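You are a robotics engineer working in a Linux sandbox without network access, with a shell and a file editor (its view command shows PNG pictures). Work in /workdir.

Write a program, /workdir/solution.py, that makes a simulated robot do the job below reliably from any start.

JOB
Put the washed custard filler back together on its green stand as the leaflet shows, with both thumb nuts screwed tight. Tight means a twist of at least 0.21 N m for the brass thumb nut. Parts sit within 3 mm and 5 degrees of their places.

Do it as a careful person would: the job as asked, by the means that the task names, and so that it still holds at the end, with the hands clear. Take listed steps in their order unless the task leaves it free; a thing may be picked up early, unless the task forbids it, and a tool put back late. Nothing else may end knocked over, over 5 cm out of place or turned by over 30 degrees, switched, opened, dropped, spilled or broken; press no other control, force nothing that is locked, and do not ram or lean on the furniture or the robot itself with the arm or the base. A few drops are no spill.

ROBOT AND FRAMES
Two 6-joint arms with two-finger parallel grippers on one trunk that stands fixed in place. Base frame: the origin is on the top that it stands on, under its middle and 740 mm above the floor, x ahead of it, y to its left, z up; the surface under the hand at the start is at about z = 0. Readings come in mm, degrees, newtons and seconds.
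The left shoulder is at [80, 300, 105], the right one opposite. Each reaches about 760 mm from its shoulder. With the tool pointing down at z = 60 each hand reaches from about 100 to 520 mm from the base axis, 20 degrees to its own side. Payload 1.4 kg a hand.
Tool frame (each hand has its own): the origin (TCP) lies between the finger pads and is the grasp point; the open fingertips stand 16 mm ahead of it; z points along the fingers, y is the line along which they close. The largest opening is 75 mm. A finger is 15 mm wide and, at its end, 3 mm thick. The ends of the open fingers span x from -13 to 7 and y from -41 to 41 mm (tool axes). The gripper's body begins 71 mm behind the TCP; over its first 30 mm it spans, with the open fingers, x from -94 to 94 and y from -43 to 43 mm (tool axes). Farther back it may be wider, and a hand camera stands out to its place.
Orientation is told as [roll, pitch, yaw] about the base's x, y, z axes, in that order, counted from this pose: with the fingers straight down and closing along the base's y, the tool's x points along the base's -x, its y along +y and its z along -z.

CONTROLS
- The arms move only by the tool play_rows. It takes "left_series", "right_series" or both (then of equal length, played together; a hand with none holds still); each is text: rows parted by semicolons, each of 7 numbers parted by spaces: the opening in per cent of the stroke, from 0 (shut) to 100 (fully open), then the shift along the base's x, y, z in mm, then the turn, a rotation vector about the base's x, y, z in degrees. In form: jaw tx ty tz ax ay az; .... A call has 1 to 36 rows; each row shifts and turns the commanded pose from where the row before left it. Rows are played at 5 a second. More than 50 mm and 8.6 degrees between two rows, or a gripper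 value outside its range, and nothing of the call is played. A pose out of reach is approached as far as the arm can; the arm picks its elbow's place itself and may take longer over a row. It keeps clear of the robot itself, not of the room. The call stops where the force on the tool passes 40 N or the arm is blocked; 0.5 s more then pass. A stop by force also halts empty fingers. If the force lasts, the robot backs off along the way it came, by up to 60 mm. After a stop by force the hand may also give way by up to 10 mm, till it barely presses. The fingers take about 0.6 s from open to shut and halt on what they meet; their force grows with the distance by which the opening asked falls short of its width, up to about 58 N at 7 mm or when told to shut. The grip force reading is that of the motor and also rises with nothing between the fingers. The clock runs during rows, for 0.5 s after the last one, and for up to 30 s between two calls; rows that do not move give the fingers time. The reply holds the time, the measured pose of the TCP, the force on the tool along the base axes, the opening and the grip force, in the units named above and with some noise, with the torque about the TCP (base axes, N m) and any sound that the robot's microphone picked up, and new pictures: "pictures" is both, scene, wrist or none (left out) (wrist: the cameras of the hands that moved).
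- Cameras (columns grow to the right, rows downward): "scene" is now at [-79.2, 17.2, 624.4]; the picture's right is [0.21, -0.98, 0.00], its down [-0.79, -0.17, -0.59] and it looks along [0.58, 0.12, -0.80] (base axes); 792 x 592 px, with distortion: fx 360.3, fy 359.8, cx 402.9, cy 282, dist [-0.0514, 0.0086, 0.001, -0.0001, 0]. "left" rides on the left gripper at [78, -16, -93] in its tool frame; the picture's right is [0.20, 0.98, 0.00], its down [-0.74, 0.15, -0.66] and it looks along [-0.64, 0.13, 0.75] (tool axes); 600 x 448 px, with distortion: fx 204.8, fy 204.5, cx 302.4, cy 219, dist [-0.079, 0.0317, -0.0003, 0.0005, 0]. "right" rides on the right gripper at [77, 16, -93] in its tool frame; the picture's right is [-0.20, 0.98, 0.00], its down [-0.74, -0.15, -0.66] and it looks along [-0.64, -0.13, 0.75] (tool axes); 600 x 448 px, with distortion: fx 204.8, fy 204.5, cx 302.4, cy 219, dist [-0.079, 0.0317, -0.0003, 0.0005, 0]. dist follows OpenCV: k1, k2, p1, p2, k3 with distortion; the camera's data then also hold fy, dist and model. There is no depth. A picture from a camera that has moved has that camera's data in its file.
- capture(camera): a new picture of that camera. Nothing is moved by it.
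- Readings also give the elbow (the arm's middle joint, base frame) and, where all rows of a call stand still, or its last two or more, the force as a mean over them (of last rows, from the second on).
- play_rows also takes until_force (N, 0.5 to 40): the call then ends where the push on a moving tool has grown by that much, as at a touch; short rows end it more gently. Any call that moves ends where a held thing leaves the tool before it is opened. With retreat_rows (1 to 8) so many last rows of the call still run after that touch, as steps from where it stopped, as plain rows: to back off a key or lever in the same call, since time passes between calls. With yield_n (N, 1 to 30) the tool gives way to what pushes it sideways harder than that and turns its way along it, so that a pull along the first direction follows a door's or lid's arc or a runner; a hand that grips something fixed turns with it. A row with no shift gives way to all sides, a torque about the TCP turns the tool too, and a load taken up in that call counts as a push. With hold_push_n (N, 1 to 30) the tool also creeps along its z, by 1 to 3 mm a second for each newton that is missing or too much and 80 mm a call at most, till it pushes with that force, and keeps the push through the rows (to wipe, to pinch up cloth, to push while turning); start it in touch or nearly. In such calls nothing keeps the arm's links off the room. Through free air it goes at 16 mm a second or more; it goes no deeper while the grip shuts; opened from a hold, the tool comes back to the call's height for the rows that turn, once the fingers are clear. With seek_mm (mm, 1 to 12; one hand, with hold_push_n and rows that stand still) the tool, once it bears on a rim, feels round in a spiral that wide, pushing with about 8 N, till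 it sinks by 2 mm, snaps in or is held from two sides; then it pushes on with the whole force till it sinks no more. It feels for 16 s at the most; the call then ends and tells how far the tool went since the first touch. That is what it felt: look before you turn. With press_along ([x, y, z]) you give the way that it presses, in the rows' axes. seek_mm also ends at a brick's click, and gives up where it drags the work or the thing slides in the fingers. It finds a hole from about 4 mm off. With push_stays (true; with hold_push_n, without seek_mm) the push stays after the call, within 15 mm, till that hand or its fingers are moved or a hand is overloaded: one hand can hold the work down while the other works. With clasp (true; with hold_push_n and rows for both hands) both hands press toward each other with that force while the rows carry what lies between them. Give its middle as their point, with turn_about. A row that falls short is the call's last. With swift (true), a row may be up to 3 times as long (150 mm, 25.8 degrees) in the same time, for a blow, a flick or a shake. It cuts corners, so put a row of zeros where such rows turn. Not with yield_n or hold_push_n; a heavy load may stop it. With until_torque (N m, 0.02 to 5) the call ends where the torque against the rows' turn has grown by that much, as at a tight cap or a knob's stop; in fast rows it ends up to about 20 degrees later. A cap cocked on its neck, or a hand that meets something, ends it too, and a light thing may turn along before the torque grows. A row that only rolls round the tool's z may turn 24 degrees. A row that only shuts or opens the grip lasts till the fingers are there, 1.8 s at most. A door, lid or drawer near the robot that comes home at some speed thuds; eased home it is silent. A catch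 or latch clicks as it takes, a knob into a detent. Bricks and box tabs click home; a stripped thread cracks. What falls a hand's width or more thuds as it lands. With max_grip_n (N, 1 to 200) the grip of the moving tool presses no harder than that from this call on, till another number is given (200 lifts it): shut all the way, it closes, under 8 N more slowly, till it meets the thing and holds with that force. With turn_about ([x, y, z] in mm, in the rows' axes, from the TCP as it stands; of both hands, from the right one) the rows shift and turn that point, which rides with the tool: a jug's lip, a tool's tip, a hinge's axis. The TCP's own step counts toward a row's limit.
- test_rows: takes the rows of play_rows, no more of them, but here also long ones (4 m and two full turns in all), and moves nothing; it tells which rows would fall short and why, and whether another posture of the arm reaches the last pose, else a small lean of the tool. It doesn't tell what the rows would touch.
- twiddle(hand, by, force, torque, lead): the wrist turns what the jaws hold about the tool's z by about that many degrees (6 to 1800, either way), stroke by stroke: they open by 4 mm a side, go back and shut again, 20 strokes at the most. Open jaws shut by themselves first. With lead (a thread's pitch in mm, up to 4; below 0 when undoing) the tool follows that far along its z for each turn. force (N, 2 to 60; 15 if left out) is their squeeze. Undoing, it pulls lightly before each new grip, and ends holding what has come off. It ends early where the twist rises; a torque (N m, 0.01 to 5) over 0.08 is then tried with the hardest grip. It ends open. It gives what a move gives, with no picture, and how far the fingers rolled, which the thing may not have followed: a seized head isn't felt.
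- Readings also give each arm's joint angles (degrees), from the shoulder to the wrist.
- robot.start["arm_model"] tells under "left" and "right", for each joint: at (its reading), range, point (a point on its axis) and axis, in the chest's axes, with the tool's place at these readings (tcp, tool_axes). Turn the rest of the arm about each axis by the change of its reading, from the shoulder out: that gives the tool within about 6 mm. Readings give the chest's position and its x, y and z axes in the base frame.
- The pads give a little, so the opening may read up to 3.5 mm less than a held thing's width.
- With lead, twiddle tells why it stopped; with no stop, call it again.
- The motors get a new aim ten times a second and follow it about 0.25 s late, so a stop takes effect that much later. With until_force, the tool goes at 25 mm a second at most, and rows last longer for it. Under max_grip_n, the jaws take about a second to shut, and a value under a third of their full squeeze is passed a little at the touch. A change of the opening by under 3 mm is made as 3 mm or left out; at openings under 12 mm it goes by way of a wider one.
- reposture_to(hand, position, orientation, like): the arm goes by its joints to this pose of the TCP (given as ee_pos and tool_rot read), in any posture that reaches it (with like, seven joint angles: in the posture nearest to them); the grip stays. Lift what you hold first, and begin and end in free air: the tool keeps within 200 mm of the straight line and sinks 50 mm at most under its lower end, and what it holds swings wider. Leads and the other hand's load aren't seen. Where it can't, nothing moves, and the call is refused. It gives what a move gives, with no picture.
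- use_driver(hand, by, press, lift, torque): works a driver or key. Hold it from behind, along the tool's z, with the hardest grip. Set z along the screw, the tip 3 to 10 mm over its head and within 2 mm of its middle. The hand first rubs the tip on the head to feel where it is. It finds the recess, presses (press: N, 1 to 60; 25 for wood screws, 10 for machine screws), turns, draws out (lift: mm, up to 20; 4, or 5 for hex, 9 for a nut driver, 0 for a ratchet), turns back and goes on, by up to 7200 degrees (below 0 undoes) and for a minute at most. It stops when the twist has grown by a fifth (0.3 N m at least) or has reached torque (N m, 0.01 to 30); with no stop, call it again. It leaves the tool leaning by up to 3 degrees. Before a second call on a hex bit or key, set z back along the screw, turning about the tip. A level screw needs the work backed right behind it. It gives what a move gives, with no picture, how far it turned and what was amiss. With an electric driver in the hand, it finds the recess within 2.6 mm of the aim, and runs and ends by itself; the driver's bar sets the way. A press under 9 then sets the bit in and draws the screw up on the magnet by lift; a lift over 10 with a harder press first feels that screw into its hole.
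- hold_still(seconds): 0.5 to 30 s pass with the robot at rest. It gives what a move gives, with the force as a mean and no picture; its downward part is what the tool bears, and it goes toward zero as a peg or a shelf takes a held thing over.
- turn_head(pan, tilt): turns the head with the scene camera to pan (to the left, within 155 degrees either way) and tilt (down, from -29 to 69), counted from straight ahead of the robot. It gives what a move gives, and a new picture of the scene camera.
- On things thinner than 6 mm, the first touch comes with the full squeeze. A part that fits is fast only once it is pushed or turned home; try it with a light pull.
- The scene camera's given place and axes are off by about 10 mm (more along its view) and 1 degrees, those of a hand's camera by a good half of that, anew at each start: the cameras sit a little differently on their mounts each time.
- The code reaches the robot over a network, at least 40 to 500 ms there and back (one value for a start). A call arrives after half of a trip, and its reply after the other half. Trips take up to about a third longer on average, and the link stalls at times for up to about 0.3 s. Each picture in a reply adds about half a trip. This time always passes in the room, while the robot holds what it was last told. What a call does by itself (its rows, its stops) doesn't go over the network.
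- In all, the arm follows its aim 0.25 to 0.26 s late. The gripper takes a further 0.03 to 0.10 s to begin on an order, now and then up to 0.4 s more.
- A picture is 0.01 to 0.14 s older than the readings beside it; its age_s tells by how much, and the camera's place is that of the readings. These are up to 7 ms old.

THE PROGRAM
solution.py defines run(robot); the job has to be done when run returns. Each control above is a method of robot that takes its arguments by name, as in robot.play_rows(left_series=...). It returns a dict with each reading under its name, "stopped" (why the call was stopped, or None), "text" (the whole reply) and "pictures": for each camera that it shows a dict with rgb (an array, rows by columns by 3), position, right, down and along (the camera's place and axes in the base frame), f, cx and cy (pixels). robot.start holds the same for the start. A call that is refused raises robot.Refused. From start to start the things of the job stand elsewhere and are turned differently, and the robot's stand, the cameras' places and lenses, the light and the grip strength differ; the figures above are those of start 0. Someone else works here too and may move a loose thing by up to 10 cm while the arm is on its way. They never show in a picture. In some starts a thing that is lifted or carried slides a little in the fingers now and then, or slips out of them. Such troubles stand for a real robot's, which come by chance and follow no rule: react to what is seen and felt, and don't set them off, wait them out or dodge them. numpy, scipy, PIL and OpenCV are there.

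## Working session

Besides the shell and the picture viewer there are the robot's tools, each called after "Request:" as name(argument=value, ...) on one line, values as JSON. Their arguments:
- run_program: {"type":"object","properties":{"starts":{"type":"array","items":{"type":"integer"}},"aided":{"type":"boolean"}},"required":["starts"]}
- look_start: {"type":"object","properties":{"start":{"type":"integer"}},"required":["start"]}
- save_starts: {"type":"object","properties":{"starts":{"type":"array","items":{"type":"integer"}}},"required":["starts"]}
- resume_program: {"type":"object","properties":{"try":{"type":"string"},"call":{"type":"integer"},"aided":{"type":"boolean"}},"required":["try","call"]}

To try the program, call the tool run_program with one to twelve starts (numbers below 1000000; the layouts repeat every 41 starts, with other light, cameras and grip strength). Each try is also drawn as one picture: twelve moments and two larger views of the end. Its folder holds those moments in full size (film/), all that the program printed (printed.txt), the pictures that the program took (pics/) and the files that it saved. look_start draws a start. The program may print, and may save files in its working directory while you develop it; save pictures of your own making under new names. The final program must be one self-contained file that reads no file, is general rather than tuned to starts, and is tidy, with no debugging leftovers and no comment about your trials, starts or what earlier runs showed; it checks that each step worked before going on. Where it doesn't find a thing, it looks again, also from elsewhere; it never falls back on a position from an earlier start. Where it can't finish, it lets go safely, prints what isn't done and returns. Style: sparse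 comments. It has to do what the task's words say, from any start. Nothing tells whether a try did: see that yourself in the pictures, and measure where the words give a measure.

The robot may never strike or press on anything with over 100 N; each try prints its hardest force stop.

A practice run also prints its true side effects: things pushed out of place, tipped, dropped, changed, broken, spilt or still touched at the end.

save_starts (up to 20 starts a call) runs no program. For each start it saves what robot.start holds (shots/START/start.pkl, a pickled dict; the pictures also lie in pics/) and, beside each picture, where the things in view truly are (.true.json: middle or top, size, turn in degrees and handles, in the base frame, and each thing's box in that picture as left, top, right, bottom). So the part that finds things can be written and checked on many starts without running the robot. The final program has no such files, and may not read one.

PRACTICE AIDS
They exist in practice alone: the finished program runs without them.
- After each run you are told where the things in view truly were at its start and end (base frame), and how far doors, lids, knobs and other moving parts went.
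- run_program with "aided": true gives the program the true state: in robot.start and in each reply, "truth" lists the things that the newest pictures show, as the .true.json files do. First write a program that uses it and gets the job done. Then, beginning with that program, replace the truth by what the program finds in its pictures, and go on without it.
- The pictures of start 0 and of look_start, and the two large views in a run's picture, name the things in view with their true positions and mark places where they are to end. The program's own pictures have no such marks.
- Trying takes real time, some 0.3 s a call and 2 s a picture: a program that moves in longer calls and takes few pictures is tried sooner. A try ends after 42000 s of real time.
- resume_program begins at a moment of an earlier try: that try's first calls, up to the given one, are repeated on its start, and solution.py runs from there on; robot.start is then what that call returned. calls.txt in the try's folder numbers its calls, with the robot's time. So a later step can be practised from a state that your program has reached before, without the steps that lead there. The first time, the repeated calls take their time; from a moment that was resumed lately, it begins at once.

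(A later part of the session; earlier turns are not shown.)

```bash
cd /workdir; cat src/p6*.py
```

```text
# ---------------------------------------------------------------- planning

PARK = np.array([0., -42., 90., 42., 90., 0.])
# Width in the fingers, how low they reach on it, their squeeze, how far off its guides still catch it, and
# the height of its foot where it meets them, where it is let go and where it sits.
Fit = namedtuple('Fit', 'width reach squeeze catch entry release seat')
FITS = {
    'gasket': Fit(52, -3, 30, 1.2, STUD_TOP, 85, SHELF), 'nozzle': Fit(32, 37.5, 25, 4, 84, 73, 48),
    'valve': Fit(18, 24.5, 25, 3.5, 99, 88, 77.3), 'barrel': Fit(43, 38, 22, 3, 99, 84, 84),
    'plate': Fit(52, -4, 200, 1.2, STUD_TOP, BARREL_TOP, BARREL_TOP), 'nut': Fit(28, 3.5, 30, 2, STUD_TOP, 159.5, 159.5),
    'piston': Fit(16, 46, 40, 2.3, 152, 118.6, 118.6), 'bar': Fit(28, 2.5, 50, 2.3, 205.6, 188.1, 188.1),
}
Plan = namedtuple('Plan', 'cost arm grasp opening')
PITCH, THREAD_END = 1.25, 140
TILTS = (10, 17, 24, 31, 38, 45, 53)
LEAN = 8
# How far parts may be tipped when they are put down. One that stood on its head sinks the rest of the way.
SET_DOWN = {'nozzle': (78, 0, 112, 180), 'valve': (84, 112, 180), 'barrel': (0, 90), 'nut': (0, 90, 104, 180),
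            'piston': (0, 80, 112), 'bar': (0, 90)}
# Room left to the robot's own body: what its guard always accepts, and the least that it may.
ROOMY, SNUG = 20, -3
BACK = pose([0, 0, -42])


def parked(arm):
    return abs(arm.angles() - PARK).max() < 8


def facing(yaw, tilt, roll=0):
    return about(2, yaw) @ about(1, -tilt) @ about(0, roll) @ FLIP


def tip_depth(R):
    """How far the finger ends reach below the pads' middle."""
    return -min((R @ ([x, 0, z] - PAD))[2] for z, xs, _ in FINGER[:3] for x in xs)


def holding(kind, yaw, tilt, along=0):
    """The tool's pose in a part's own frame."""
    R = facing(yaw, tilt)
    return pose([0, along, FITS[kind].reach + min(tip_depth(R), 11.5)] - R @ PAD, R)


def sideways(tool):
    """Whether one finger is under the other, so that the hand has to back out before it can rise."""
    return abs(tool[..., 2, 1]) > .5


def width(kind, grip):
    """The width between the pads of a part whose pose in the tool's frame is grip."""
    shape = SHAPES[kind]
    if abs(grip[1, 2]) > .7:
        return shape.high[2]
    z = np.clip(apply(inverse(grip), PAD)[2], 0, shape.high[2])
    return 2 * max((max(r0, r1) for r0, z0, r1, z1, _ in shape.cones if z0 - 6 < z < z1 + 6), default=shape.high[0])


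def gape(part, tool, guard):
    spare = 9 if part.cornered else 12 if guard == SNUG else 18
    return min(width(part.kind, inverse(tool) @ part.pose) + spare, 75)


class Planner:
    def __init__(self, world, arm, skip=(), other_at=None, guard=ROOMY):
        self.world, self.arm, self.guard = world, arm, guard
        self.closest = 1 if any(part.cornered for part in skip) else 4
        bodies = world.obstacles(arm, skip, other_at, guard)
        self.obstacles, self.for_load = Obstacles(bodies), Obstacles([body[:2] for body in bodies])
        self.for_upper = Obstacles([body for body in bodies if body[0].high[2] > PEDESTAL.high[2] or body[1][2, 3] > 60])

    def gap(self, q, opening, enough=25., fingers_up=0., load=True):
        arm = self.arm
        tips, *rest, upper, fore, wrist = arm.bodies(q, opening)
        hand = [(tips[0], shifted(tips[1], fingers_up * UP)), *rest, wrist]
        least = self.for_upper.gap([upper], self.obstacles.gap([*hand, fore], enough), False)
        if load and arm.held:
            hand.append((arm.held.shape, tips[1] @ arm.grip))
            least = self.for_load.gap(hand[-1:], least)
        return Obstacles([(*upper, self.guard - 6)]).gap(hand, least, False)

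    def passable(self, stops, margin, ends):
        arm = self.arm
        path = np.vstack([np.linspace(a, b, int(abs(b - a).max() / 2.5) + 2)[1:] for a, b in zip(stops, stops[1:])])
        tools = np.array([forward(arm.side, q) for q in (stops[0], *path)])
        if length(wrist_point(arm.side, tools)[:, :2]).min() < 25:
            return False
        along = np.cumsum(length(np.diff(tools[:, :3, 3], axis=0)))
        need = np.minimum(margin, np.minimum(ends[0] + .2 * along, ends[1] + .2 * (along[-1] - along)) - 2)
        return all(self.gap(path[k], arm.span(), need[k] + 1) >= need[k] for k in RNG.permutation(len(path)))

    def route(self, goal, margin=25.):
        arm = self.arm
        start = arm.angles()
        ends = [self.gap(q, arm.span(), margin) for q in (start, goal)]
        options = [[start, goal]]
        for k in range(240):
            raised = np.zeros((2, 6))
            raised[:, 1:4] = RNG.uniform([-45, -35, -20], [5, 30, 15], (2, 3)) * (k + 12) / 150
            raised[:, 4:] = RNG.normal(0, k / 12, (2, 2))
            between = np.array([RNG.uniform(0, .15), RNG.uniform(.85, 1)] if k % 3 else [RNG.uniform(.1, .9)])
            vias = start + np.outer(between, goal - start) + raised[:len(between)]
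            options.append([start, *arm.within(vias), goal])
        options.sort(key=lambda stops: length(np.diff(stops, axis=0) * [1, 1, 1, .6, .5, .3]).sum())
        for allowed in (margin, margin / 2, 6):
            for stops in options:
                if self.passable(stops, allowed, ends) and (self.guard == ROOMY or arm.allowed(
                        np.vstack([np.linspace(a, b, 11)[1:] for a, b in zip(stops, stops[1:])]), arm.span())):
                    return stops
        raise Trouble(f'no free way for the {arm.name} arm')

    def vantage(self, points, earlier=(), margin=35., distances=(150, 360), of=None):
        """A posture from which the hand's camera sees most of the points, unlike the earlier ones."""
        arm, world = self.arm, self.world
        middle, mount = points.mean(0), world.calibration.mount(arm.side)
        outward, tools = heading(arm.outward(middle)), []
        for yaw, tilt, roll, x, y, far in RNG.uniform((-100, -35, -45, -.6, -.8, distances[0]),
                                                      (100, 50, 45, .6, -.2, distances[1]), (3000, 6)):
            R, ray = facing(outward + yaw, tilt, roll), np.array([x, y, 1])
            tools.append(pose(middle - R @ apply(mount, far * ray / length(ray)), R))
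        tools = np.array(tools)
        qs = arm.solve(tools)
        usable = (arm.room(qs) > 4) & (tools[:, 2, 3] > 125) & ~arm.stretched(tools)
        view, ranked = View(world.robot.start['pictures'][arm.name], pose()), []
        around = world.bodies([of]) if of else [body for body in world.bodies(stand=False) if body[0].high[2] > 100]
        for M, q in zip(tools[usable][:200], qs[usable]):
            view.pose, view.bodies = M @ mount, arm.hand(M, arm.opening)[:2] + around
            novelty = min([length((q - other) * [1.5, 1.5, 1.5, 1.5, 1, .6]) for other in earlier] + [90])
            score = view.shows(points).mean() + novelty / 200 - length(view.pose[:3, 3] - middle) / 800
            ranked.append((score, tuple(q)))
        for _, q in sorted(ranked, reverse=True):
            if self.gap(np.array(q), arm.opening, margin + 1) > margin:
                return np.array(q)
        raise Trouble(f'the {arm.name} hand has nowhere to look from')

    def strain(self, tools, rise, kind=None):
        """How awkward each tool pose is, with room to rise from it; inf where out of reach."""
        arm, raised = self.arm, tools + pose(rise * UP) - pose()
        q = arm.solve(tools)
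        low, high = arm.room(q), arm.room(arm.solve(raised))
        leaning = arm.room(arm.solve(arm.leaned(raised, LEAN, PAD, kind in STRIPS)))
        cost = (14 - np.minimum(low, high)).clip(0, 30) + abs(q[:, 4] - 90) / 5 + abs(q[:, 5]) / 20
        cost += 20 * arm.stretched(tools)
        return np.where((low > 2) & (np.maximum(high, leaning) > 2), cost + 12 * (high < 2), np.inf)

    def crowding(self, M, opening, rise, kind=None):
        """How tight it is round the hand on its way up from M; inf where it would touch."""
        least = 16.
        for z in np.linspace(0, rise, int(rise / 25) + 2):
            q = self.arm.solve(self.arm.eased(shifted(M, z * UP), LEAN, PAD, kind in STRIPS))
            least = self.gap(q, opening, least, 7., False)
            if not least >= self.closest:
                return np.inf
        return 120 * (1 / least - 1 / 16)

    def admitted(self, M, opening):
        """Whether the robot's guard lets the hand down onto M and up again."""
        arm = self.arm
        if self.guard == ROOMY:
            return True
        key = (*M.round(1).ravel(), *map(parked, self.world.arms))
        if key not in arm.verdicts:
            way = [q for z in (40, 20, 0) for q in arm.run_up(arm.eased(shifted(M, z * UP), 2 * LEAN))]
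            path = np.array([*np.linspace(arm.angles(), way[0], 6)[1:], *way, *way[::-1]])
            arm.verdicts[key] = np.isfinite(path).all() and arm.allowed(path, opening, 5)
        return arm.verdicts[key]

    def best(self, tools, opening, rise, kind=None, extra=0.):
        """Cost and index of the best of these tool poses."""
        costs, found = self.strain(tools, rise, kind) + extra, (np.inf, None)
        for k in np.argsort(costs):
            if costs[k] >= found[0] - 2:
                break
            cost = costs[k] + self.crowding(tools[k], opening, rise, kind)
            if cost < found[0] and self.admitted(tools[k], opening):
                found = cost, k
        return found

    def setting(self, kind, grip, places, rise):
        """Cost and index of the best of these poses for a part that is held so."""
        tools = places @ inverse(grip)
        trapped = sideways(tools) & (self.arm.room(self.arm.solve(tools @ BACK)) < 4)
        return self.best(tools, width(kind, grip) + 12, rise, kind, np.where(trapped, np.inf, 0))


@lru_cache(maxsize=None)
def strip_holds(kind):
    shape, holds = SHAPES[kind], []
    offsets = {'gasket': (12, 30, 48, 66), 'plate': (12, 28, 44), 'bar': (15, 30, 44, 58)}[kind]
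    for tilt, along, yaw, roll in product((-38, -35, -31, -24, -17, 0, 28, 35, *TILTS),
                                          (0, *offsets, *np.negative(offsets)), (-90, 90), (0, -90, 90)):
        M = pose(shape.centre, about(1, roll)) @ pose(-shape.centre) @ holding(kind, yaw, tilt, along)
        hand = [(palm(1), M), (camera(1), M), (camera(-1), M)]
        if (kind == 'bar' or not roll) and Obstacles([(shape, pose())]).gap(hand, 7, False) > 6:
            holds.append((abs(tilt) + abs(along) / (2 if kind == 'plate' else 5), M))
    return holds


@lru_cache(maxsize=4)
def pinches(kind, axes, seed):
    """Rough holds, anywhere along a part with these axes or on both its ends, that are good enough to move it."""
    shape, holds, axis = SHAPES[kind], [], 1 if kind in STRIPS else 2
    body, ends = Obstacles([(shape, pose())]), np.diag(shape.high - shape.centre - 5)
    ranges = (0, -45, -35, -1, -4, 0, -4), (360, 55, 35, 1, 4, 0, 1)
    for yaw, tilt, roll, along, *off in np.random.default_rng(seed).uniform(*ranges, (2500, 7)):
        R = np.reshape(axes, (3, 3)).T @ facing(yaw, tilt, roll)
        askew = np.degrees(np.arcsin(min(abs(R[axis, 1]), 1)))
        if askew > 78 and shape.high[axis] < 65:
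            askew, along = 100 - askew, 0
        if askew < (6 if kind in STRIPS else 24):
            M = pose(shape.centre + along * ends[axis] - R @ (PAD - off), R)
            hand = fingers(round(width(kind, inverse(M))) + 9), palm(1), camera(1), camera(-1)
            if body.gap([(piece, M) for piece in hand], 1, False) > 0:
                holds.append((askew + abs(roll) / 2 + abs(tilt) / 4 + 3 * length(off) + abs(along) * shape.radius / 4, [M]))
    return holds


def grasps(part):
    """Families of tool poses on a part, each with a cost; one family holds it the same way."""
    kind, M = part.kind, part.pose
    if part.cornered:
        families = pinches(kind, tuple(M[:3, :3].ravel()), len(part.failed))
    elif kind in STRIPS:
        families = [(cost, [hold]) for cost, hold in strip_holds(kind)]
    elif abs(M[2, 2]) > .9:
        end = pose() if M[2, 2] > 0 else pose((part.shape.high[2] + FITS[kind].reach - 1.5) * UP, FLIP)
        families = [(abs(tilt) + 15 * (tilt < 10), [end @ holding(kind, yaw, tilt) for yaw in range(0, 360, 15)])
                    for tilt in (-38, -31, -22, -12, 0, *TILTS)]
    else:
        families = [(abs(tilt), [holding(kind, heading(M[2, :2]) + yaw, tilt) for yaw in (0, -15, 15, 180, 165, 195)])
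                    for tilt in range(-130, 131, 10)]
    for cost, holds in families:
        tools = M @ np.array(holds)
        aside = abs(tools[:, 2, 1]) * (width(kind, inverse(holds[0])) / 2 + (6 if part.cornered else 12))
        sunk = (aside + [1.2 + tip_depth(T[:3, :3]) - apply(T, PAD)[2] for T in tools]).clip(0)
        tools[:, 2, 3] += sunk
        usable = (sunk < (7 if part.cornered else 10)) & (tools[:, 2, 2] < -.5)
        for failed in part.failed:
            usable &= abs(tools - failed)[:, :3, :3].max((1, 2)) > .2
        if usable.any():
            yield cost, tools[usable]


def settings(kind, seat):
    """The poses in which a part sits equally well."""
    return np.array([seat @ pose(R=about(2, yaw)) for yaw in range(0, 360, 180 if kind in STRIPS else 15)])


def plan_move(world, part, places, rise, arms=None, skip=()):
    """The best way to take the part so that it can be brought to one of the places."""
    kind, found = part.kind, Plan(np.inf, None, None, None)
    for guard, arm in product((ROOMY, SNUG), arms or world.arms):
        taker, setter = (Planner(world, arm, [part, *skip], PARK, room) for room in (guard, ROOMY))
        options = []
        for cost, tools in grasps(part):
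            cost += 80 * (guard == SNUG)
            if cost < found.cost:
                bound = cost + taker.strain(tools, 40, kind).min()
                if bound < found.cost:
                    ends = places @ inverse(part.pose) @ tools[0]
                    options.append((bound + setter.strain(ends, rise, kind).min(), cost, tools))
        for bound, cost, tools in sorted(options, key=lambda option: option[0]):
            if bound >= found.cost - 2:
                break
            opening = gape(part, tools[0], guard)
            pick, k = taker.best(tools, opening, 40, kind)
            if k is not None:
                cost += pick + setter.setting(kind, inverse(tools[k]) @ part.pose, places, rise)[0]
                if cost < found.cost:
                    found = Plan(cost, arm, tools[k], opening)
    return found


def rests(world, part):
    """Free places to put a part down, the handiest first; each is a set of like poses."""
    kind, shape = part.kind, part.shape
    things = Obstacles([(MAST, pose()), *(body for body in world.bodies([part]) if body[0] is not RAILS)])
    if kind in STRIPS and 'rails' in world.fixtures:
        for yaw, y, x in product((0, -20, 20), (0, -20, 20), (-90, -50, 0, 50)):
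            M = world.fixtures['rails'][1] @ pose([x, y, RAILS.high[2]], about(2, yaw))
            if things.gap([(shape, M)], 21, False) > 20:
                yield settings(kind, M)
    things, spots = Obstacles([(MAST, pose()), *world.bodies([part])]), []
    for x, y in product(range(150, 520, 25), range(-300, int(world.bound) - 80, 25)):
        room = min(things.room([x, y, 10]), 90)
        if room > 50:
            spots.append((length([x - 280, y]) / 6 - room, x, y))
    taken = []
    for _, x, y in sorted(spots):
        if len(taken) < 8 and all(length([x - a, y - b]) > 70 for a, b in taken):
            taken.append((x, y))
    tilts = SET_DOWN.get(kind, [0])
    if part.cornered:
        tilts = [min(tilts, key=lambda tilt: abs(tilt - lean(part.pose)))]
    for tilt, (x, y) in product(tilts, taken):
        for yaw in range(0, 360, 30) if tilt % 180 or kind in STRIPS else [0]:
            M = pose([x, y, 0], about(2, yaw)) @ lying(kind, tilt)
            if (part.arm or kind in STRIPS or abs(tilt - lean(part.pose)) < 85) and things.gap([(shape, M)], 21, False) > 20:
                yield settings(kind, M)


def settled(kind, M):
    """Where a part comes to rest when it is put down at M."""
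    tilt = min(ATTITUDES[kind], key=lambda attitude: abs(attitude - lean(M)))
    if lean(M) < 100 or abs(tilt - lean(M)) < 8:
        return M
    return pose([*apply(M, SHAPES[kind].centre)[:2], 0], about(2, heading(M[:3, 2]))) @ lying(kind, tilt)


def onward(world, part, stops, places, rise):
    """Whether the part could be brought to one of the places if it were put down at these stops."""
    state = part.pose, part.arm, part.failed
    part.pose, part.arm, part.failed = settled(part.kind, stops[0]), None, []
    cost = plan_move(world, part, places, rise).cost
    part.pose, part.arm, part.failed = state
    return cost < np.inf


def neighbours(world, part):
    """The loose parts near this one that could be moved out of its way, the nearest first."""
    near = Obstacles([(part.shape, part.pose)])
    gaps = {other: near.gap([(other.shape, other.pose)], 70, False) for other in world.parts
            if other.loose() and other.kind in FITS and other is not part}
    return sorted((other for other in gaps if gaps[other] < 70 and movable(world, other)), key=gaps.get)


def movable(world, part, skip=()):
    planners = [Planner(world, arm, [part, *skip], PARK, SNUG) for arm in world.arms]
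    return any(planner.best(tools, gape(part, tools[0], SNUG), 40, part.kind)[0] < np.inf
               for planner in planners for _, tools in grasps(part))


def plan_tug(world, part):
    """A pinch beside the middle of a part that stands too near an arm's foot for the guard to allow a proper
    grasp, and the way to draw it."""
    foot = pose([60, 300 * np.sign(part.pose[1, 3]), 0])
    tools = np.reshape([M for _, family in grasps(part) for M in family], (-1, 4, 4))
    if len(tools) and Obstacles([(PEDESTAL, foot)]).gap([(part.shape, part.pose)], 50, False) < 50:
        ways = np.cross(tools[:, :3, 1], UP)
        ways *= np.sign(ways @ (part.middle() - foot[:3, 3]))[:, None]
        for short, arm in product((4, 8, 12), world.arms):
            pinches = np.array([shifted(M, short * way + 4 * UP) for M, way in zip(tools, ways)])
            opening = FITS[part.kind].width + 10
            cost, k = Planner(world, arm, [part], PARK, SNUG).best(pinches, opening, 40)
            if k is not None:
                return Plan(cost, arm, pinches[k], opening), ways[k]
    return None


def plan_strokes(world, arm, nut, seat):
    """Sweep, tilt and starting yaw of the widest clockwise stroke that the arm can give a nut on this seat.
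    Sweeps are whole facets of the knurl, so that a new grip does not turn the nut."""
    planner, found = Planner(world, arm, [nut], PARK), (0, 0, 0)
    for tilt in TILTS[:6]:
        tools = np.array([seat @ holding('nut', yaw, tilt) for yaw in range(0, -360, -5)])
        low, high = arm.solve(tools), arm.solve(tools + pose(8 * UP) - pose())
        ok = np.minimum(arm.room(low), arm.room(high)) > 4
        ok[ok] = [planner.gap(q, FITS['nut'].width + 14, 8, 7., False) > 7 for q in low[ok]]
        run = best = 0
        for k, free in enumerate(np.tile(ok, 2)):
            run = (run + 5) * free
            if run > best:
                best, middle = run, run / 2 - 2.5 - 5 * k
        sweep = min((best - 5) // 30 * 30, 120)
        if sweep > found[0]:
            found = sweep, tilt, middle + sweep / 2
    return found
```

```bash
cd /workdir; sed -n 1,400p src/p7*.py
```

```text
# ---------------------------------------------------------------- moving and looking

class Lost(Trouble):
    pass


class Missing(Trouble):
    pass


class Worker:
    """Takes the arms through free air, one at a time, and finds things."""

    def __init__(self, robot):
        self.robot, self.world = robot, World(robot)
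        self.arms, self.calibration = self.world.arms, self.world.calibration

    def holds(self, arm):
        return arm.held is not None and abs(arm.opening + 1.5 - width(arm.held.kind, arm.grip)) < 6

    def check_hold(self, arm):
        if arm.held and not self.holds(arm):
            raise Lost(f'the {arm.held.kind} is not in the fingers')

    def move(self, arm, path, **options):
        ran = arm.follow(path, **options)
        self.check_hold(arm)
        if not ran:
            raise Trouble(f'the {arm.name} arm was stopped: {arm.reply["stopped"] or "it fell short"}')

    def travel(self, arm, goal, margin=25., **options):
        if not arm.room(goal) > -3:
            raise Trouble('a place is out of reach')
        arm.trim[:] = 0
        if abs(goal - arm.angles()).max() > .3:
            planner = max((Planner(self.world, arm, guard=guard) for guard in (ROOMY, SNUG)),
                          key=lambda option: min(option.gap(q, arm.span(), 4) for q in (arm.angles(), goal)))
            self.move(arm, arm.swing(planner.route(goal, margin)), **options)

    def slide(self, arm, M, step=8., **options):
        self.move(arm, arm.straight(arm.tool(), M, step), **options)

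    def hover(self, arm, M, tolerance):
        self.travel(arm, arm.run_up(arm.eased(shifted(M, 6 * UP), 2 * LEAN))[0], 15)
        arm.settle(arm.eased(M, 2 * LEAN), tolerance, tries=2, picture=True)

    def rise(self, arm, height, kind=None, **options):
        for up in np.linspace(height, 5, 5):
            M = arm.eased(shifted(arm.tool(), up * UP), LEAN + up / 6, PAD, kind in STRIPS)
            if arm.room(arm.solve(M)) > -1:
                arm.shift(M, 6, **options)
                break
        self.check_hold(arm)

    def back_off(self, arm):
        """Gets clear of the robot's body, whose guard lets the hand go only some ways."""
        roomy, snug = (Planner(self.world, arm, guard=guard) for guard in (ROOMY, SNUG))
        least = min(snug.gap(arm.angles(), arm.span()), 4) - 1
        ways = [arm.solve(arm.eased(shifted(arm.tool(), d), LEAN)) for d in box((-25, 0, 25), (-25, 0, 25), (10, 40))]
        for q in sorted((q for q in ways if arm.room(q) > 0), key=lambda q: -roomy.gap(q, arm.span(), 60)):
            if snug.gap(q, arm.span()) > least and arm.allowed([q], arm.span()):
                return arm.play(arm.aims([q]), 1)

    def park(self, arm):
        if not parked(arm):
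            self.travel(arm, PARK)

    def take_turn(self, arm):
        self.park(self.arms[arm is self.arms[0]])

    def overview(self, pan=8, tilt=53):
        reply = self.robot.turn_head(pan=pan, tilt=tilt)
        for arm in self.arms:
            arm.read(reply)
        return self.world.scene_view(reply['pictures']['scene'])

    def look(self, arm):
        view, stretched = self.world.wrist_view(arm), int(arm.stretched(arm.tool()))
        self.calibration.loosen(4 * stretched, stretched)
        view.gauged = self.world.gauge(view)
        self.calibration.loosen(4 * stretched, stretched)
        return view

    def peek(self, arm, points, earlier, margin=25., **options):
        """Looks at the points from a new side."""
        self.take_turn(arm)
        earlier.append(Planner(self.world, arm).vantage(points, earlier, margin + 5, **options))
        self.travel(arm, earlier[-1], margin, picture=True)
        return self.look(arm)

    def outlooks(self, near):
        """Views of the table from more and more places, those near a point first."""
        for arm in self.arms:
            if not parked(arm):
                yield self.look(arm)
                self.park(arm)
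        for pan, tilt in (8, 53), (40, 58), (-25, 58):
            yield self.overview(pan, tilt)
        regions = [(130, 500), (130, 100), (130, -450), *product((300, 500), (520, 300, 80, -140, -360))]
        for x, y in sorted(regions, key=lambda region: length(region - near[:2])):
            try:
                yield self.peek(self.arms[y < 0], box((x - 90, x, x + 90), (y - 100, y, y + 100), [15]), [], 35,
                                distances=(220, 400))
            except Trouble as trouble:
                print(trouble)

    def seek(self, enough, most=None):
        """Looks for missing parts till enough of them are known."""
        world = self.world
        if not enough():
            near = [part.middle() for part in world.parts if part.doubted] or [np.array([200, 500])]
            for view in islice(self.outlooks(near[-1]), most):
                world.scan(view)
                if enough():
                    break
            else:
                world.ghosts *= bool(most)
        world.unsettled = False
        return enough()

    def survey(self):
        """Finds the stand, gauges both arms on it, and then finds the parts."""
        world = self.world
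        for arm in self.arms:
            world.gauge_gripper(arm)
        world.find_stand(world.scene_view(self.robot.start['pictures']['scene']))
        for arm in self.arms:
            self.move(arm, arm.swing([arm.angles(), arm.angles() - [0, 30, 0, 0, 0, 0], PARK]))
        for pan in 8, 30, -15:
            view = self.overview(pan)
            if world.has_stand and world.gauge(view) or world.find_stand(view):
                break
        else:
            raise Trouble('the stand is not to be seen')
        world.find_leaflet(view)
        world.scan(view)
        points = apply(self.calibration.stand(), [*box((-55, 55), (-140, 0, 140), [8]), *box([0], STUDS, (SHELF, STUD_TOP))])
        views = []
        for arm in self.arms:
            tried, good = [], 0
            while good < 5 and len(tried) < 9:
                try:
                    views.append(self.peek(arm, points, tried, 45 if good < 2 else 25))
                    good += views[-1].gauged
                except Trouble as trouble:
                    print(trouble)
                    tried.append(arm.angles())
            self.park(arm)
        world.parts, world.fixtures = [], {}
        view = self.overview()
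        world.gauge(view)
        world.find_leaflet(view)
        world.scan(view)
        for view in views:
            world.review(view)
            world.scan(view)
        self.seek(lambda: not world.missing())


# ---------------------------------------------------------------- the job

STEPS = {'gasket': (0,), 'nozzle': STATIONS, 'valve': STATIONS, 'barrel': STATIONS, 'plate': (0,), 'nut': STUDS,
         'piston': STATIONS, 'bar': (0,)}
GUIDES = {'gasket': STUDS, 'plate': STUDS, 'bar': STATIONS}
PUSH_FITS = ('nozzle', 'piston', 'bar')
FORCES = {'piston': 30, 'bar': 16}
GIVE = .19
TWIST = .5


class Screwer:
    """Turns a nut that sits on its stud, stroke by stroke."""

    OPEN = FITS['nut'].width + 14

    def __init__(self, job, nut):
        self.job, self.nut = job, nut
        seat = job.calibration.stand() @ pose([0, nut.seat[1, 3], CLAMPED])
        plans = [(arm, *plan_strokes(job.world, arm, nut, seat)) for arm in job.arms]
        self.arm, self.sweep, self.tilt, self.yaw = max(plans, key=lambda p: p[1] / (2.5 + parked(p[0]) + p[0].snags))
        if not self.sweep:
            raise Trouble('a nut cannot be turned')
        arm = self.arm
        job.take_turn(arm)
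        arm.jaw = self.OPEN
        job.hover(arm, self.at(0, 20), 1.2)
        job.look(arm)
        arm.shift(self.at(0), 3)

    def at(self, angle, higher=0.):
        _, y, z = self.nut.seat[:3, 3]
        place = pose([0, y, max(z - PITCH * angle / 360, CLAMPED) + higher])
        return self.job.calibration.stand() @ place @ holding('nut', self.yaw - angle, self.tilt)

    def arc(self, start, end, step=7):
        t = np.linspace(0, 1, int(abs(end - start) / step) + 2)[1:]
        angles = start + (end - start) * (t + t * t * (3 - 2 * t)) / 2
        return self.arm.solve(np.array([self.at(angle) for angle in angles]))

    def angle(self):
        return max(-offset(self.arm.tool(), self.at(0))[5], 0)

    def grip(self, force):
        """Opens, turns back and takes the nut anew."""
        arm = self.arm
        if not arm.jaw:
            self.job.move(arm, self.arc(self.angle(), 0, 12), still=2, jaw=self.OPEN, swift=True)
        arm.play(still=1, jaw=0, max_grip_n=force)
        if abs(arm.opening + 1.5 - FITS['nut'].width) > 5:
            self.leave()
            raise Trouble('the nut is not between the fingers')

    def count(self):
        angle = self.angle()
        self.nut.seat = shifted(self.nut.seat, -PITCH * angle / 360 * UP)
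        return angle

    def run_down(self, lowest):
        """Turns lightly till the nut is so low or bears; tells whether it bears."""
        arm, bears = self.arm, False
        while not bears and self.nut.seat[2, 3] > lowest + .08:
            self.grip(25)
            end = min(self.sweep, (self.nut.seat[2, 3] - lowest) / PITCH * 360)
            if self.nut.seat[2, 3] > CLAMPED + .8:
                arm.play(arm.aims(self.arc(0, end, 12), 1), 1, swift=True)
            else:
                arm.play(arm.aims(self.arc(0, end, 6), 1), 1, until_torque=.15)
            bears = 'torque' in str(arm.reply['stopped']) or arm.moment[2] > .22 or self.angle() < end / 4
            if bears:
                arm.relax()
            self.count()
        return bears

    def tighten(self):
        """Turns with the full grip till the twist is reached; returns how far that took."""
        arm, turned = self.arm, 0.
        while turned < 720:
            self.grip(200)
            aim, twist, most = 0., 0., 0.
            while aim < self.sweep and twist < TWIST and twist > most - .15:
                aim += 2 if twist > .2 else 5
                arm.play(arm.aims(self.arc(aim - 1, aim), 1), 1)
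                twist = arm.moment[2]
                most = max(most, twist)
            arm.relax()
            turned += max(self.count(), 1)
            if most > .8 * TWIST:
                return turned
            turned += 30
        raise Trouble('a nut does not come tight')

    def leave(self):
        """Lets go and makes sure that the nut stands as low as its turns say."""
        job, nut = self.job, self.nut
        self.arm.set_jaw(self.OPEN)
        job.calibration.loosen(.4, .15)
        job.rise(self.arm, 26, picture=True)
        seat, counted = pose([0, nut.seat[1, 3], CLAMPED]), nut.seat[2, 3] - CLAMPED
        proud = job.on_seat(self.arm, nut, seat)
        if proud is None:
            job.world.doubt(nut)
            raise Trouble('the nut is not on its stud')
        if proud > max(counted, 0) + 2.5:
            nut.seat = shifted(seat, min(proud, FITS['nut'].seat - CLAMPED) * UP)
            raise Trouble('the nut has not gone down as far as it was turned')


class Job(Worker):
    def __init__(self, robot):
        super().__init__(robot)
        self.clamped = False

    def placed(self, kind):
        return [part for part in self.world.parts if part.kind == kind and part.home]

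    def free(self, kind):
        taken = [part.seat[1, 3] for part in self.placed(kind)]
        return [y for y in STEPS[kind] if y not in taken]

    def loose(self, kind):
        return [part for part in self.world.parts if part.kind == kind and part.loose()]

    def goal(self, kind, y):
        """The poses in which a part can be let go at a station, and how far it comes down onto them."""
        fit = FITS[kind]
        return self.calibration.stand() @ settings(kind, pose([0, y, fit.release])), fit.entry - fit.release + 12

    def overlook(self, arm, part, M):
        """Takes the hand high over its grasp M, leaned or shifted outward as far as that takes, or else to
        some other place from which it sees the part."""
        planner, outward = Planner(self.world, arm), arm.outward(M[:3, 3])
        height = max(125 - M[2, 3], part.over(M) + 45)
        options = product((0, 25, 50, -25, -50), range(0, 50, 5), (0, 25, 60, -25))
        for out, more, higher in sorted(options, key=lambda option: np.abs(option) @ [.6, 1, .08]):
            over = arm.leaned(shifted(M, (height + higher) * UP + out * outward)[None], more, PAD, False)[0]
            q = arm.solve(over)
            if arm.room(q) > 0 and not arm.stretched(over) and planner.gap(q, arm.jaw) > 8:
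                return self.travel(arm, q, picture=True)
        q = planner.vantage(apply(part.pose, part.shape.corners), (), 15, (140, 260), part)
        self.travel(arm, q, 15, picture=True)

    def sight(self, view, part, sigma):
        """Makes sure of a part, unless it is hidden in this view."""
        world = self.world
        if world.in_sight(view, part) > .4 and not (world.refine(view, part, sigma) or world.refine(view, part, 14)):
            world.reject(part)
            raise Trouble(f'the {part.kind} is not where it was')

    def examine(self, part):
        """Takes a close look at a part that has strayed."""
        part.seen_from = 260
        arm = max(self.arms, key=lambda option: option.side * part.pose[1, 3] + 100 * (not parked(option)))
        self.sight(self.peek(arm, apply(part.pose, part.shape.corners), [], 15, distances=(130, 230), of=part), part, 12)

    def plan(self, part, places, rise, arms=None):
        plan = plan_move(self.world, part, places, rise, arms)
        if not plan.arm:
            raise Trouble(f'the {part.kind} cannot be taken as planned')
        return plan

    def reach_for(self, arm, part, grasp):
        """Brings the open fingers round a part after a last look at it; returns their pose in its frame,
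        or None if the part is too far from where it was."""
        part.failed.append(grasp)
        hold = inverse(part.pose) @ grasp
        self.hover(arm, shifted(grasp, (part.over(grasp) + 15) * UP), 1.8)
        self.sight(self.look(arm), part, 2)
        if length(offset(part.pose @ hold, grasp)) > 12:
            part.failed.pop()
            return None
        self.slide(arm, shifted(part.pose @ hold, 6 * UP), 5, still=0)
        arm.settle(part.pose @ hold, 1.1)
        return hold

    def pick(self, part, places, rise):
        """Takes a loose part so that it can be brought to one of the places; returns the arm."""
        world, kind = self.world, part.kind
        _, arm, grasp, arm.jaw = self.plan(part, places, rise)
        self.take_turn(arm)
        part.failed.append(grasp)
        self.overlook(arm, part, grasp)
        part.failed.pop()
        view = self.look(arm)
        self.sight(view, part, 8)
        world.review(view)
        world.scan(view)
        for _ in range(3):
            _, _, grasp, arm.jaw = self.plan(part, places, rise, [arm])
            if (hold := self.reach_for(arm, part, grasp)) is not None:
                break
        else:
            raise Trouble(f'the {kind} keeps shifting')
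        arm.set_jaw(0, FITS[kind].squeeze)
        arm.held, arm.grip, arm.snags, part.arm = part, inverse(arm.tool()) @ part.pose, 0, arm
        arm.grip[1, 3] -= apply(arm.grip @ hold, PAD)[1]
        arm.taken, part.origin = arm.grip, part.pose
        self.check_hold(arm)
        foot = part.origin[2, 3]
        self.rise(arm, 40 if foot < 60 else max(FITS[kind].entry + 12 - foot, 25), kind)
        return arm

    def release(self, arm):
        part = arm.held
        part.pose = arm.tool() @ arm.grip
        arm.relax()
        arm.set_jaw(width(part.kind, arm.grip) + 12)
        part.arm = arm.held = None
        self.calibration.loosen(.4, .15)
        if sideways(arm.tool()):
            arm.shift(arm.tool() @ BACK, 6)
        self.rise(arm, max(part.over(arm.tool()), 0) + 22, part.kind, picture=True)

    def let_go(self, arm):
        """Gives up the held part, after lowering it onto whatever is below if it is still in the fingers."""
        part, planner, path = arm.held, Planner(self.world, arm), []
        while self.holds(arm):
            q = arm.solve(shifted(arm.tool(), -4 * (len(path) + 1) * UP))
            if arm.room(q) < 0 or planner.gap(q, arm.span(), 1) < 0:
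                break
            path.append(q)
        if path:
            arm.play(arm.aims(path), 1)
        self.release(arm)
        self.world.doubt(part)

    def put_down(self, arm, choices):
        """Sets the held part down at the first of these places that its grip allows."""
        part, planner = arm.held, Planner(self.world, arm)
        for stops in choices:
            k = planner.setting(part.kind, arm.grip, stops, 40)[1]
            if k is not None:
                M = stops[k] @ inverse(arm.grip)
                self.hover(arm, shifted(M, 28 * UP), 2)
                self.inspect(arm)
                M = stops[k] @ inverse(arm.grip)
                arm.settle(shifted(M, 2 * UP), 1., 2)
                arm.shift(shifted(M, -UP), 1)
                arm.play(still=8, jaw=arm.opening + 5)
```

```bash
cd /workdir; sed -n 401,760p src/p7*.py
```

```text
                self.release(arm)
                part.pose, part.seen_from = settled(part.kind, stops[k]), np.inf
                return
        raise Trouble(f'no place to put the {part.kind} down')

    def set_aside(self, arm):
        self.put_down(arm, chain(rests(self.world, arm.held), [arm.held.origin[None]]))

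    def relay(self, part, suits):
        """Moves a part to the first free place that suits; tells whether there was one."""
        for stops in rests(self.world, part):
            if plan_move(self.world, part, stops, 40).arm and suits(stops):
                self.put_down(self.pick(part, stops, 40), chain([stops], rests(self.world, part)))
                part.failed = []
                return True
        return False

    def clear_away(self, part, other):
        near = Obstacles([(other.shape, other.pose)])
        return self.relay(part, lambda stops: near.gap([(part.shape, stops[0])], 46, False) > 45)

    def tug(self, part, plan, way):
        _, arm, pinch, arm.jaw = plan
        self.take_turn(arm)
        self.overlook(arm, part, pinch)
        if self.reach_for(arm, part, pinch) is None:
            return
        arm.set_jaw(0, 15)
        arm.shift(shifted(arm.tool(), 40 * way + 3 * UP), 4)
        arm.set_jaw(plan.opening)
        part.pose, part.failed = shifted(part.pose, 40 * way), []
        self.rise(arm, 40)

    def make_way(self, part, places, rise):
        """Moves a part to where it can be taken in a way that suits its place, or else into the open, or
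        else moves what hinders it."""
        world = self.world
        if movable(world, part):
            if self.relay(part, lambda stops: onward(world, part, stops, places, rise)) or self.clear_away(part, part):
                return
        elif tug := plan_tug(world, part):
            return self.tug(part, *tug)
        others = neighbours(world, part)
        if any(movable(world, part, [other]) and self.clear_away(other, part) for other in others):
            return
        part.cornered = True
        if movable(world, part) and self.clear_away(part, part):
            return
        part.failed = []
        if not any(self.clear_away(other, part) for other in others):
            world.reject(part)
            raise Trouble(f'no way to bring the {part.kind}')

    def uncover(self, kind):
        """Moves a strip that may lie on a missing part."""
        for part in chain(*map(self.loose, STRIPS[::-1])):
            if part.origin is None and self.clear_away(part, part):
                return
        raise Missing(f'a {kind} is not to be found')

    def aimed(self, arm, place, height):
        """The tool's pose that holds the part over a place on the stand with its foot at a height."""
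        M = self.calibration.stand() @ shifted(place, (height - place[2, 3]) * UP) @ inverse(arm.grip)
        return arm.eased(M, LEAN + 2, arm.grip[:3, 3], arm.held.kind in STRIPS)

    def foot(self, arm):
        return inverse(self.calibration.stand()) @ arm.tool() @ arm.grip

    def inspect(self, arm):
        """Checks the held part, and measures it if the last move took a picture."""
        self.check_hold(arm)
        if arm.name in arm.reply.get('pictures', {}):
            self.world.weigh(self.look(arm), arm)

    def arrive(self, arm, seat):
        """Brings the held part over its seat. A strip would hide the stand, so it stops beside it first."""
        kind, planner = arm.held.kind, Planner(self.world, arm)
        height = max(FITS[kind].entry + 14, 124)
        if kind in STRIPS:
            over, *sides = (self.aimed(arm, shifted(seat, [x, 0, 0]), height) for x in (0, -65, 65))
            stops = [arm.solve(M) for M in sides if arm.stretched(M) <= arm.stretched(over)]
            stops = [q for q in stops if arm.room(q) > 1 and planner.gap(q, arm.span()) > 15]
            for q in sorted(stops, key=lambda q: length(q - arm.angles())):
                self.travel(arm, q, picture=True)
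                self.inspect(arm)
        self.travel(arm, arm.solve(self.aimed(arm, seat, height)), picture=True)
        self.inspect(arm)

    def enter(self, arm, seat):
        """Starts the held part on its guides and returns where they are, or None. Each miss makes the
        places near it less likely, and the next try goes to the likeliest."""
        kind = arm.held.kind
        fit, guides = FITS[kind], box([0], GUIDES.get(kind, [0]), [0])
        asides = RNG.normal(0, [1, 1, 0, 0, 0, .25], (200, 6)) * (1 + fit.catch) / 2
        asides = np.vstack([np.zeros(6), asides, -asides])
        spots = np.array([apply(nudge(seat, d), guides)[:, :2] for d in asides])
        hits, odds = np.exp(-(length(spots[:, None] - spots).max(2) / fit.catch) ** 2), np.ones(len(asides))
        place, depth = seat, 7.5 if kind in (*STRIPS, 'nut') else 10
        for _ in range(14):
            over = self.aimed(arm, place, fit.entry + 5)
            arm.settle(over, .8 + fit.catch / 3, 2)
            path = [*arm.approach(over), *arm.straight(over, self.aimed(arm, place, fit.entry - depth), 2)]
            arm.play(arm.aims(path), 1, picture=kind in STRIPS)
            if self.foot(arm)[2, 3] > fit.entry - depth + 3.5:
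                arm.play(arm.aims(path[-1:], 2.5), 1, picture=kind in STRIPS)
            self.inspect(arm)
            at = apply(self.foot(arm), guides)
            inside, near = at[:, 2] < fit.entry - depth + 4.5, length(spots - at[:, :2]) < fit.catch
            odds *= np.where((near | ~inside).all(1), 1, .15)
            if inside.all():
                return nudge(seat, odds @ asides / odds.sum())
            odds *= np.where(near.all(1), .3, 1)
            place = nudge(seat, asides[(hits @ odds).argmax()])
            self.rise(arm, fit.entry + 7 - at[:, 2].min(), kind, picture=True)
            self.inspect(arm)
        return None

    def lower(self, arm, place):
        """Lowers the held part on its guides, swaying it where it passes the threads or sticks."""
        kind, stalls = arm.held.kind, 0
        height, threaded = FITS[kind].release, GUIDES.get(kind) == STUDS
        z = self.foot(arm)[2, 3]
        while z > height + 1.5 and stalls < (5 if threaded else 2):
            if stalls or threaded and z > THREAD_END - 4:
                goal, start = max(z - 10, height - 2), RNG.uniform(0, 360)
                tools = [self.aimed(arm, shifted(place, 2.5 * np.sin(6 * np.pi * t) * about(2, start + 180 * t)[0]),
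                                    z + t * (goal - z)) for t in np.linspace(0, 1, 25)[1:]]
                arm.play(arm.aims(arm.solve(np.array(tools))), 1, picture=threaded)
                self.inspect(arm)
            else:
                goal = max(z - 18, height)
                arm.shift(self.aimed(arm, place, goal), 3)
            before, z = z, self.foot(arm)[2, 3]
            stalls = stalls + 1 if z > (before + goal) / 2 else 0

    def push(self, arm, home, most):
        """Pushes down to the tool pose home, harder while nothing gives; tells whether it got there."""
        force = 4
        left = arm.tool()[2, 3] - home[2, 3]
        while force <= most:
            path = arm.solve(np.array([shifted(home, max(left - ahead, 0) * UP) for ahead in (2, 3, 4)]))
            arm.play(arm.aims(path, [force - 2, force - 1, force]), 1)
            before, left = left, arm.tool()[2, 3] - home[2, 3] + GIVE * max(force - 10, 0)
            if left > before - 1:
                if left < (1.2 if force > 8 else 0):
                    return True
                force += 4
        return False

    def press(self, part, seat):
        """Pushes a part home, gripped so that it stays straight; returns the arm. A piston that is nearly
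        down is pushed by its collar instead, which also sets it upright."""
        kind, proud, opening = part.kind, part.seat[2, 3] - seat[2, 3], FITS[part.kind].width + 12
        options = [(cost, M) for cost, tools in grasps(Part(kind, self.calibration.stand() @ seat)) for M in tools]
        costs, tools = map(np.array, zip(*options))
        for arm in sorted(self.arms, key=parked):
            k = Planner(self.world, arm, [part], PARK).best(tools, opening, proud + 15, kind, 2 * costs)[1]
            if k is not None:
                break
        else:
            raise Trouble(f'the {kind} cannot be pressed')
        self.take_turn(arm)
        arm.jaw, home = opening, shifted(tools[k], 1.5 * UP)
        grasp = shifted(home, proud * UP)
        self.hover(arm, shifted(grasp, (part.over(grasp) + 10) * UP), 2)
        arm.settle(grasp, 1.)
        if kind == 'piston' and proud < 5:
            self.push(arm, shifted(home, -8 * UP), 24)
        else:
            arm.set_jaw(0)
            self.push(arm, home, 36)
        arm.relax()
        arm.set_jaw(opening)
        self.rise(arm, part.over(grasp) + proud + 15, kind, picture=True)
        return arm

    def on_seat(self, arm, part, seat):
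        """How far the part stands above its seat, by up to three looks; None if it is not there."""
        view, tried, heights = self.look(arm), [arm.angles()], []
        while True:
            found = self.world.seated(view, part, seat, FITS[part.kind].entry + 3 - seat[2, 3])
            heights += [] if found is None else [found[2, 3] - seat[2, 3]]
            if heights and (heights[-1] < 2 or heights[-1] > 4 and part.kind in PUSH_FITS) or len(tried) == 3:
                return min(heights, default=None)
            view = self.peek(arm, apply(self.calibration.stand() @ seat, part.shape.corners), tried, 15,
                             distances=(130, 220))

    def verify(self, arm, part):
        """Makes sure that a part which was let go at its station is home."""
        seat = shifted(part.seat, (FITS[part.kind].seat - part.seat[2, 3]) * UP)
        for presses in range(3):
            proud = self.on_seat(arm, part, seat)
            if proud is None:
                self.world.doubt(part)
                raise Trouble(f'the {part.kind} is not in its place')
            if proud < (2 if part.kind in PUSH_FITS and not presses else 2.8):
                part.seat, part.home = seat, True
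                return
            part.seat = shifted(seat, proud * UP)
            if part.kind not in PUSH_FITS:
                part.pose, part.seat = self.calibration.stand() @ part.seat, None
                break
            arm = self.press(part, seat)
        raise Trouble(f'the {part.kind} is not right down')

    def insert(self, arm, seat):
        """Takes the held part down its guides; tells whether the fingers may open."""
        kind = arm.held.kind
        fit = FITS[kind]
        try:
            place = self.enter(arm, seat)
            if place is None:
                return False
            if kind in FORCES:
                self.push(arm, self.aimed(arm, place, fit.seat), FORCES[kind])
            else:
                self.lower(arm, place)
        except Lost as lost:
            print(lost)
            return True
        return self.foot(arm)[2, 3] < max(fit.entry - 9, fit.release + 4.5)

    def mount(self, arm, stations):
        """Puts the held part on the first of the stations that its grip allows."""
        part, kind = arm.held, arm.held.kind
        for y in stations:
            k = Planner(self.world, arm).setting(kind, arm.grip, *self.goal(kind, y))[1]
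            if k is not None:
                break
        else:
            return self.set_aside(arm)
        seat = settings(kind, pose([0, y, FITS[kind].seat]))[k]
        self.arrive(arm, seat)
        if not self.insert(arm, seat):
            self.rise(arm, 20, kind)
            self.set_aside(arm)
            for piston in self.placed('piston') * (kind == 'bar'):
                self.press(piston, piston.seat)
            raise Trouble(f'the {kind} does not go in')
        part.seat = seat
        self.release(arm)
        self.verify(arm, part)

    def install(self, kind):
        """Does the next thing that brings a part of this kind nearer its place."""
        world, free = self.world, self.free(kind)
        for arm in self.arms:
            if arm.held:
                return self.mount(arm, free) if arm.held.kind == kind and not arm.held.cornered else self.set_aside(arm)
        for part in world.parts:
            part.cornered = False
            if part.seat is not None and not part.home:
                return self.verify(min(self.arms, key=parked), part)
        if world.unsettled:
            self.seek(lambda: not any(part.doubted for part in world.parts), 7)
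        if not self.seek(lambda: self.loose(kind)):
            return self.uncover(kind)
        loose = self.loose(kind)
        for part in loose:
            if part.strayed and part.seen_from > 260:
                return self.examine(part)
        costs = {(part, y): plan_move(world, part, *self.goal(kind, y)).cost for part in loose for y in free}
        order = min(permutations(free), key=lambda ys: sum(min(costs[pair], 200) for pair in zip(loose, ys)))
        part, y = min(zip(loose, order), key=costs.get)
        if costs[part, y] == np.inf:
            return self.make_way(part, *self.goal(kind, y))
        self.mount(self.pick(part, *self.goal(kind, y)), [y, *free])

    def clamp(self):
        """Screws both nuts down evenly, since one alone would tip the plate, and tightens them in turn."""
        nuts = self.placed('nut')
        for nut, lowest in zip(nuts, (CLAMPED + .4, CLAMPED - 2)):
            screwer = Screwer(self, nut)
            screwer.run_down(lowest)
            screwer.leave()
        for count in range(8):
            screwer = Screwer(self, nuts[count % 2])
            turned = screwer.tighten()
            screwer.leave()
            if count > 1 and turned < 15:
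                self.clamped = True
                return
        raise Trouble('the nuts keep turning')

    def recover(self):
        """Frees the hands after something went wrong."""
        for arm in self.arms:
            if not parked(arm):
                guarded = 'would meet' in arm.reply.get('text', '')
                arm.relax()
                arm.snags += 1
                if arm.held and (arm.snags > 3 or not self.holds(arm)):
                    self.let_go(arm)
                    continue
                if not arm.held and arm.jaw < arm.opening - 3:
                    arm.set_jaw(min(arm.opening + 14, 75))
                if guarded:
                    self.back_off(arm)
                if Planner(self.world, arm).gap(arm.angles(), arm.opening) < 12:
                    self.rise(arm, 35, arm.held and arm.held.kind)

    def persist(self, action, done, tries):
        troubled = False
        while tries > 0:
            tries -= 1
            try:
                if troubled:
                    self.recover()
                troubled = False
                action()
            except (Trouble, self.robot.Refused) as trouble:
                print(trouble)
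                troubled = True
                tries -= 6 * isinstance(trouble, Missing)
            if done():
                return
        raise Trouble('too many tries have failed')

    def fill(self, kind):
        def advance():
            return self.install(kind) if self.free(kind) else self.clamp()

        self.persist(advance, lambda: not self.free(kind) and (self.clamped or kind != 'nut'), 16 + 3 * len(STEPS[kind]))

    def withdraw(self):
        for arm in self.arms:
            if arm.held:
                self.put_down(arm, chain([arm.held.origin[None]], rests(self.world, arm.held)))
            self.park(arm)

    def undone(self):
        left = [f'{len(self.free(kind))} x {kind} not in place' for kind in STEPS if self.free(kind)]
        return left + ['nuts not tight'] * (not self.clamped)


def run(robot):
    job = Job(robot)
    try:
        job.survey()
        for kind in STEPS:
            job.fill(kind)
    except (Trouble, robot.Refused) as trouble:
        print('Giving up:', trouble)
    try:
        job.persist(job.withdraw, lambda: all(parked(arm) and not arm.held for arm in job.arms), 8)
    except Trouble:
        print('Not done: the hands are not clear')
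    print('Not done: ' + ', '.join(job.undone()) if job.undone() else 'The filler is together and both nuts are tight.')
```

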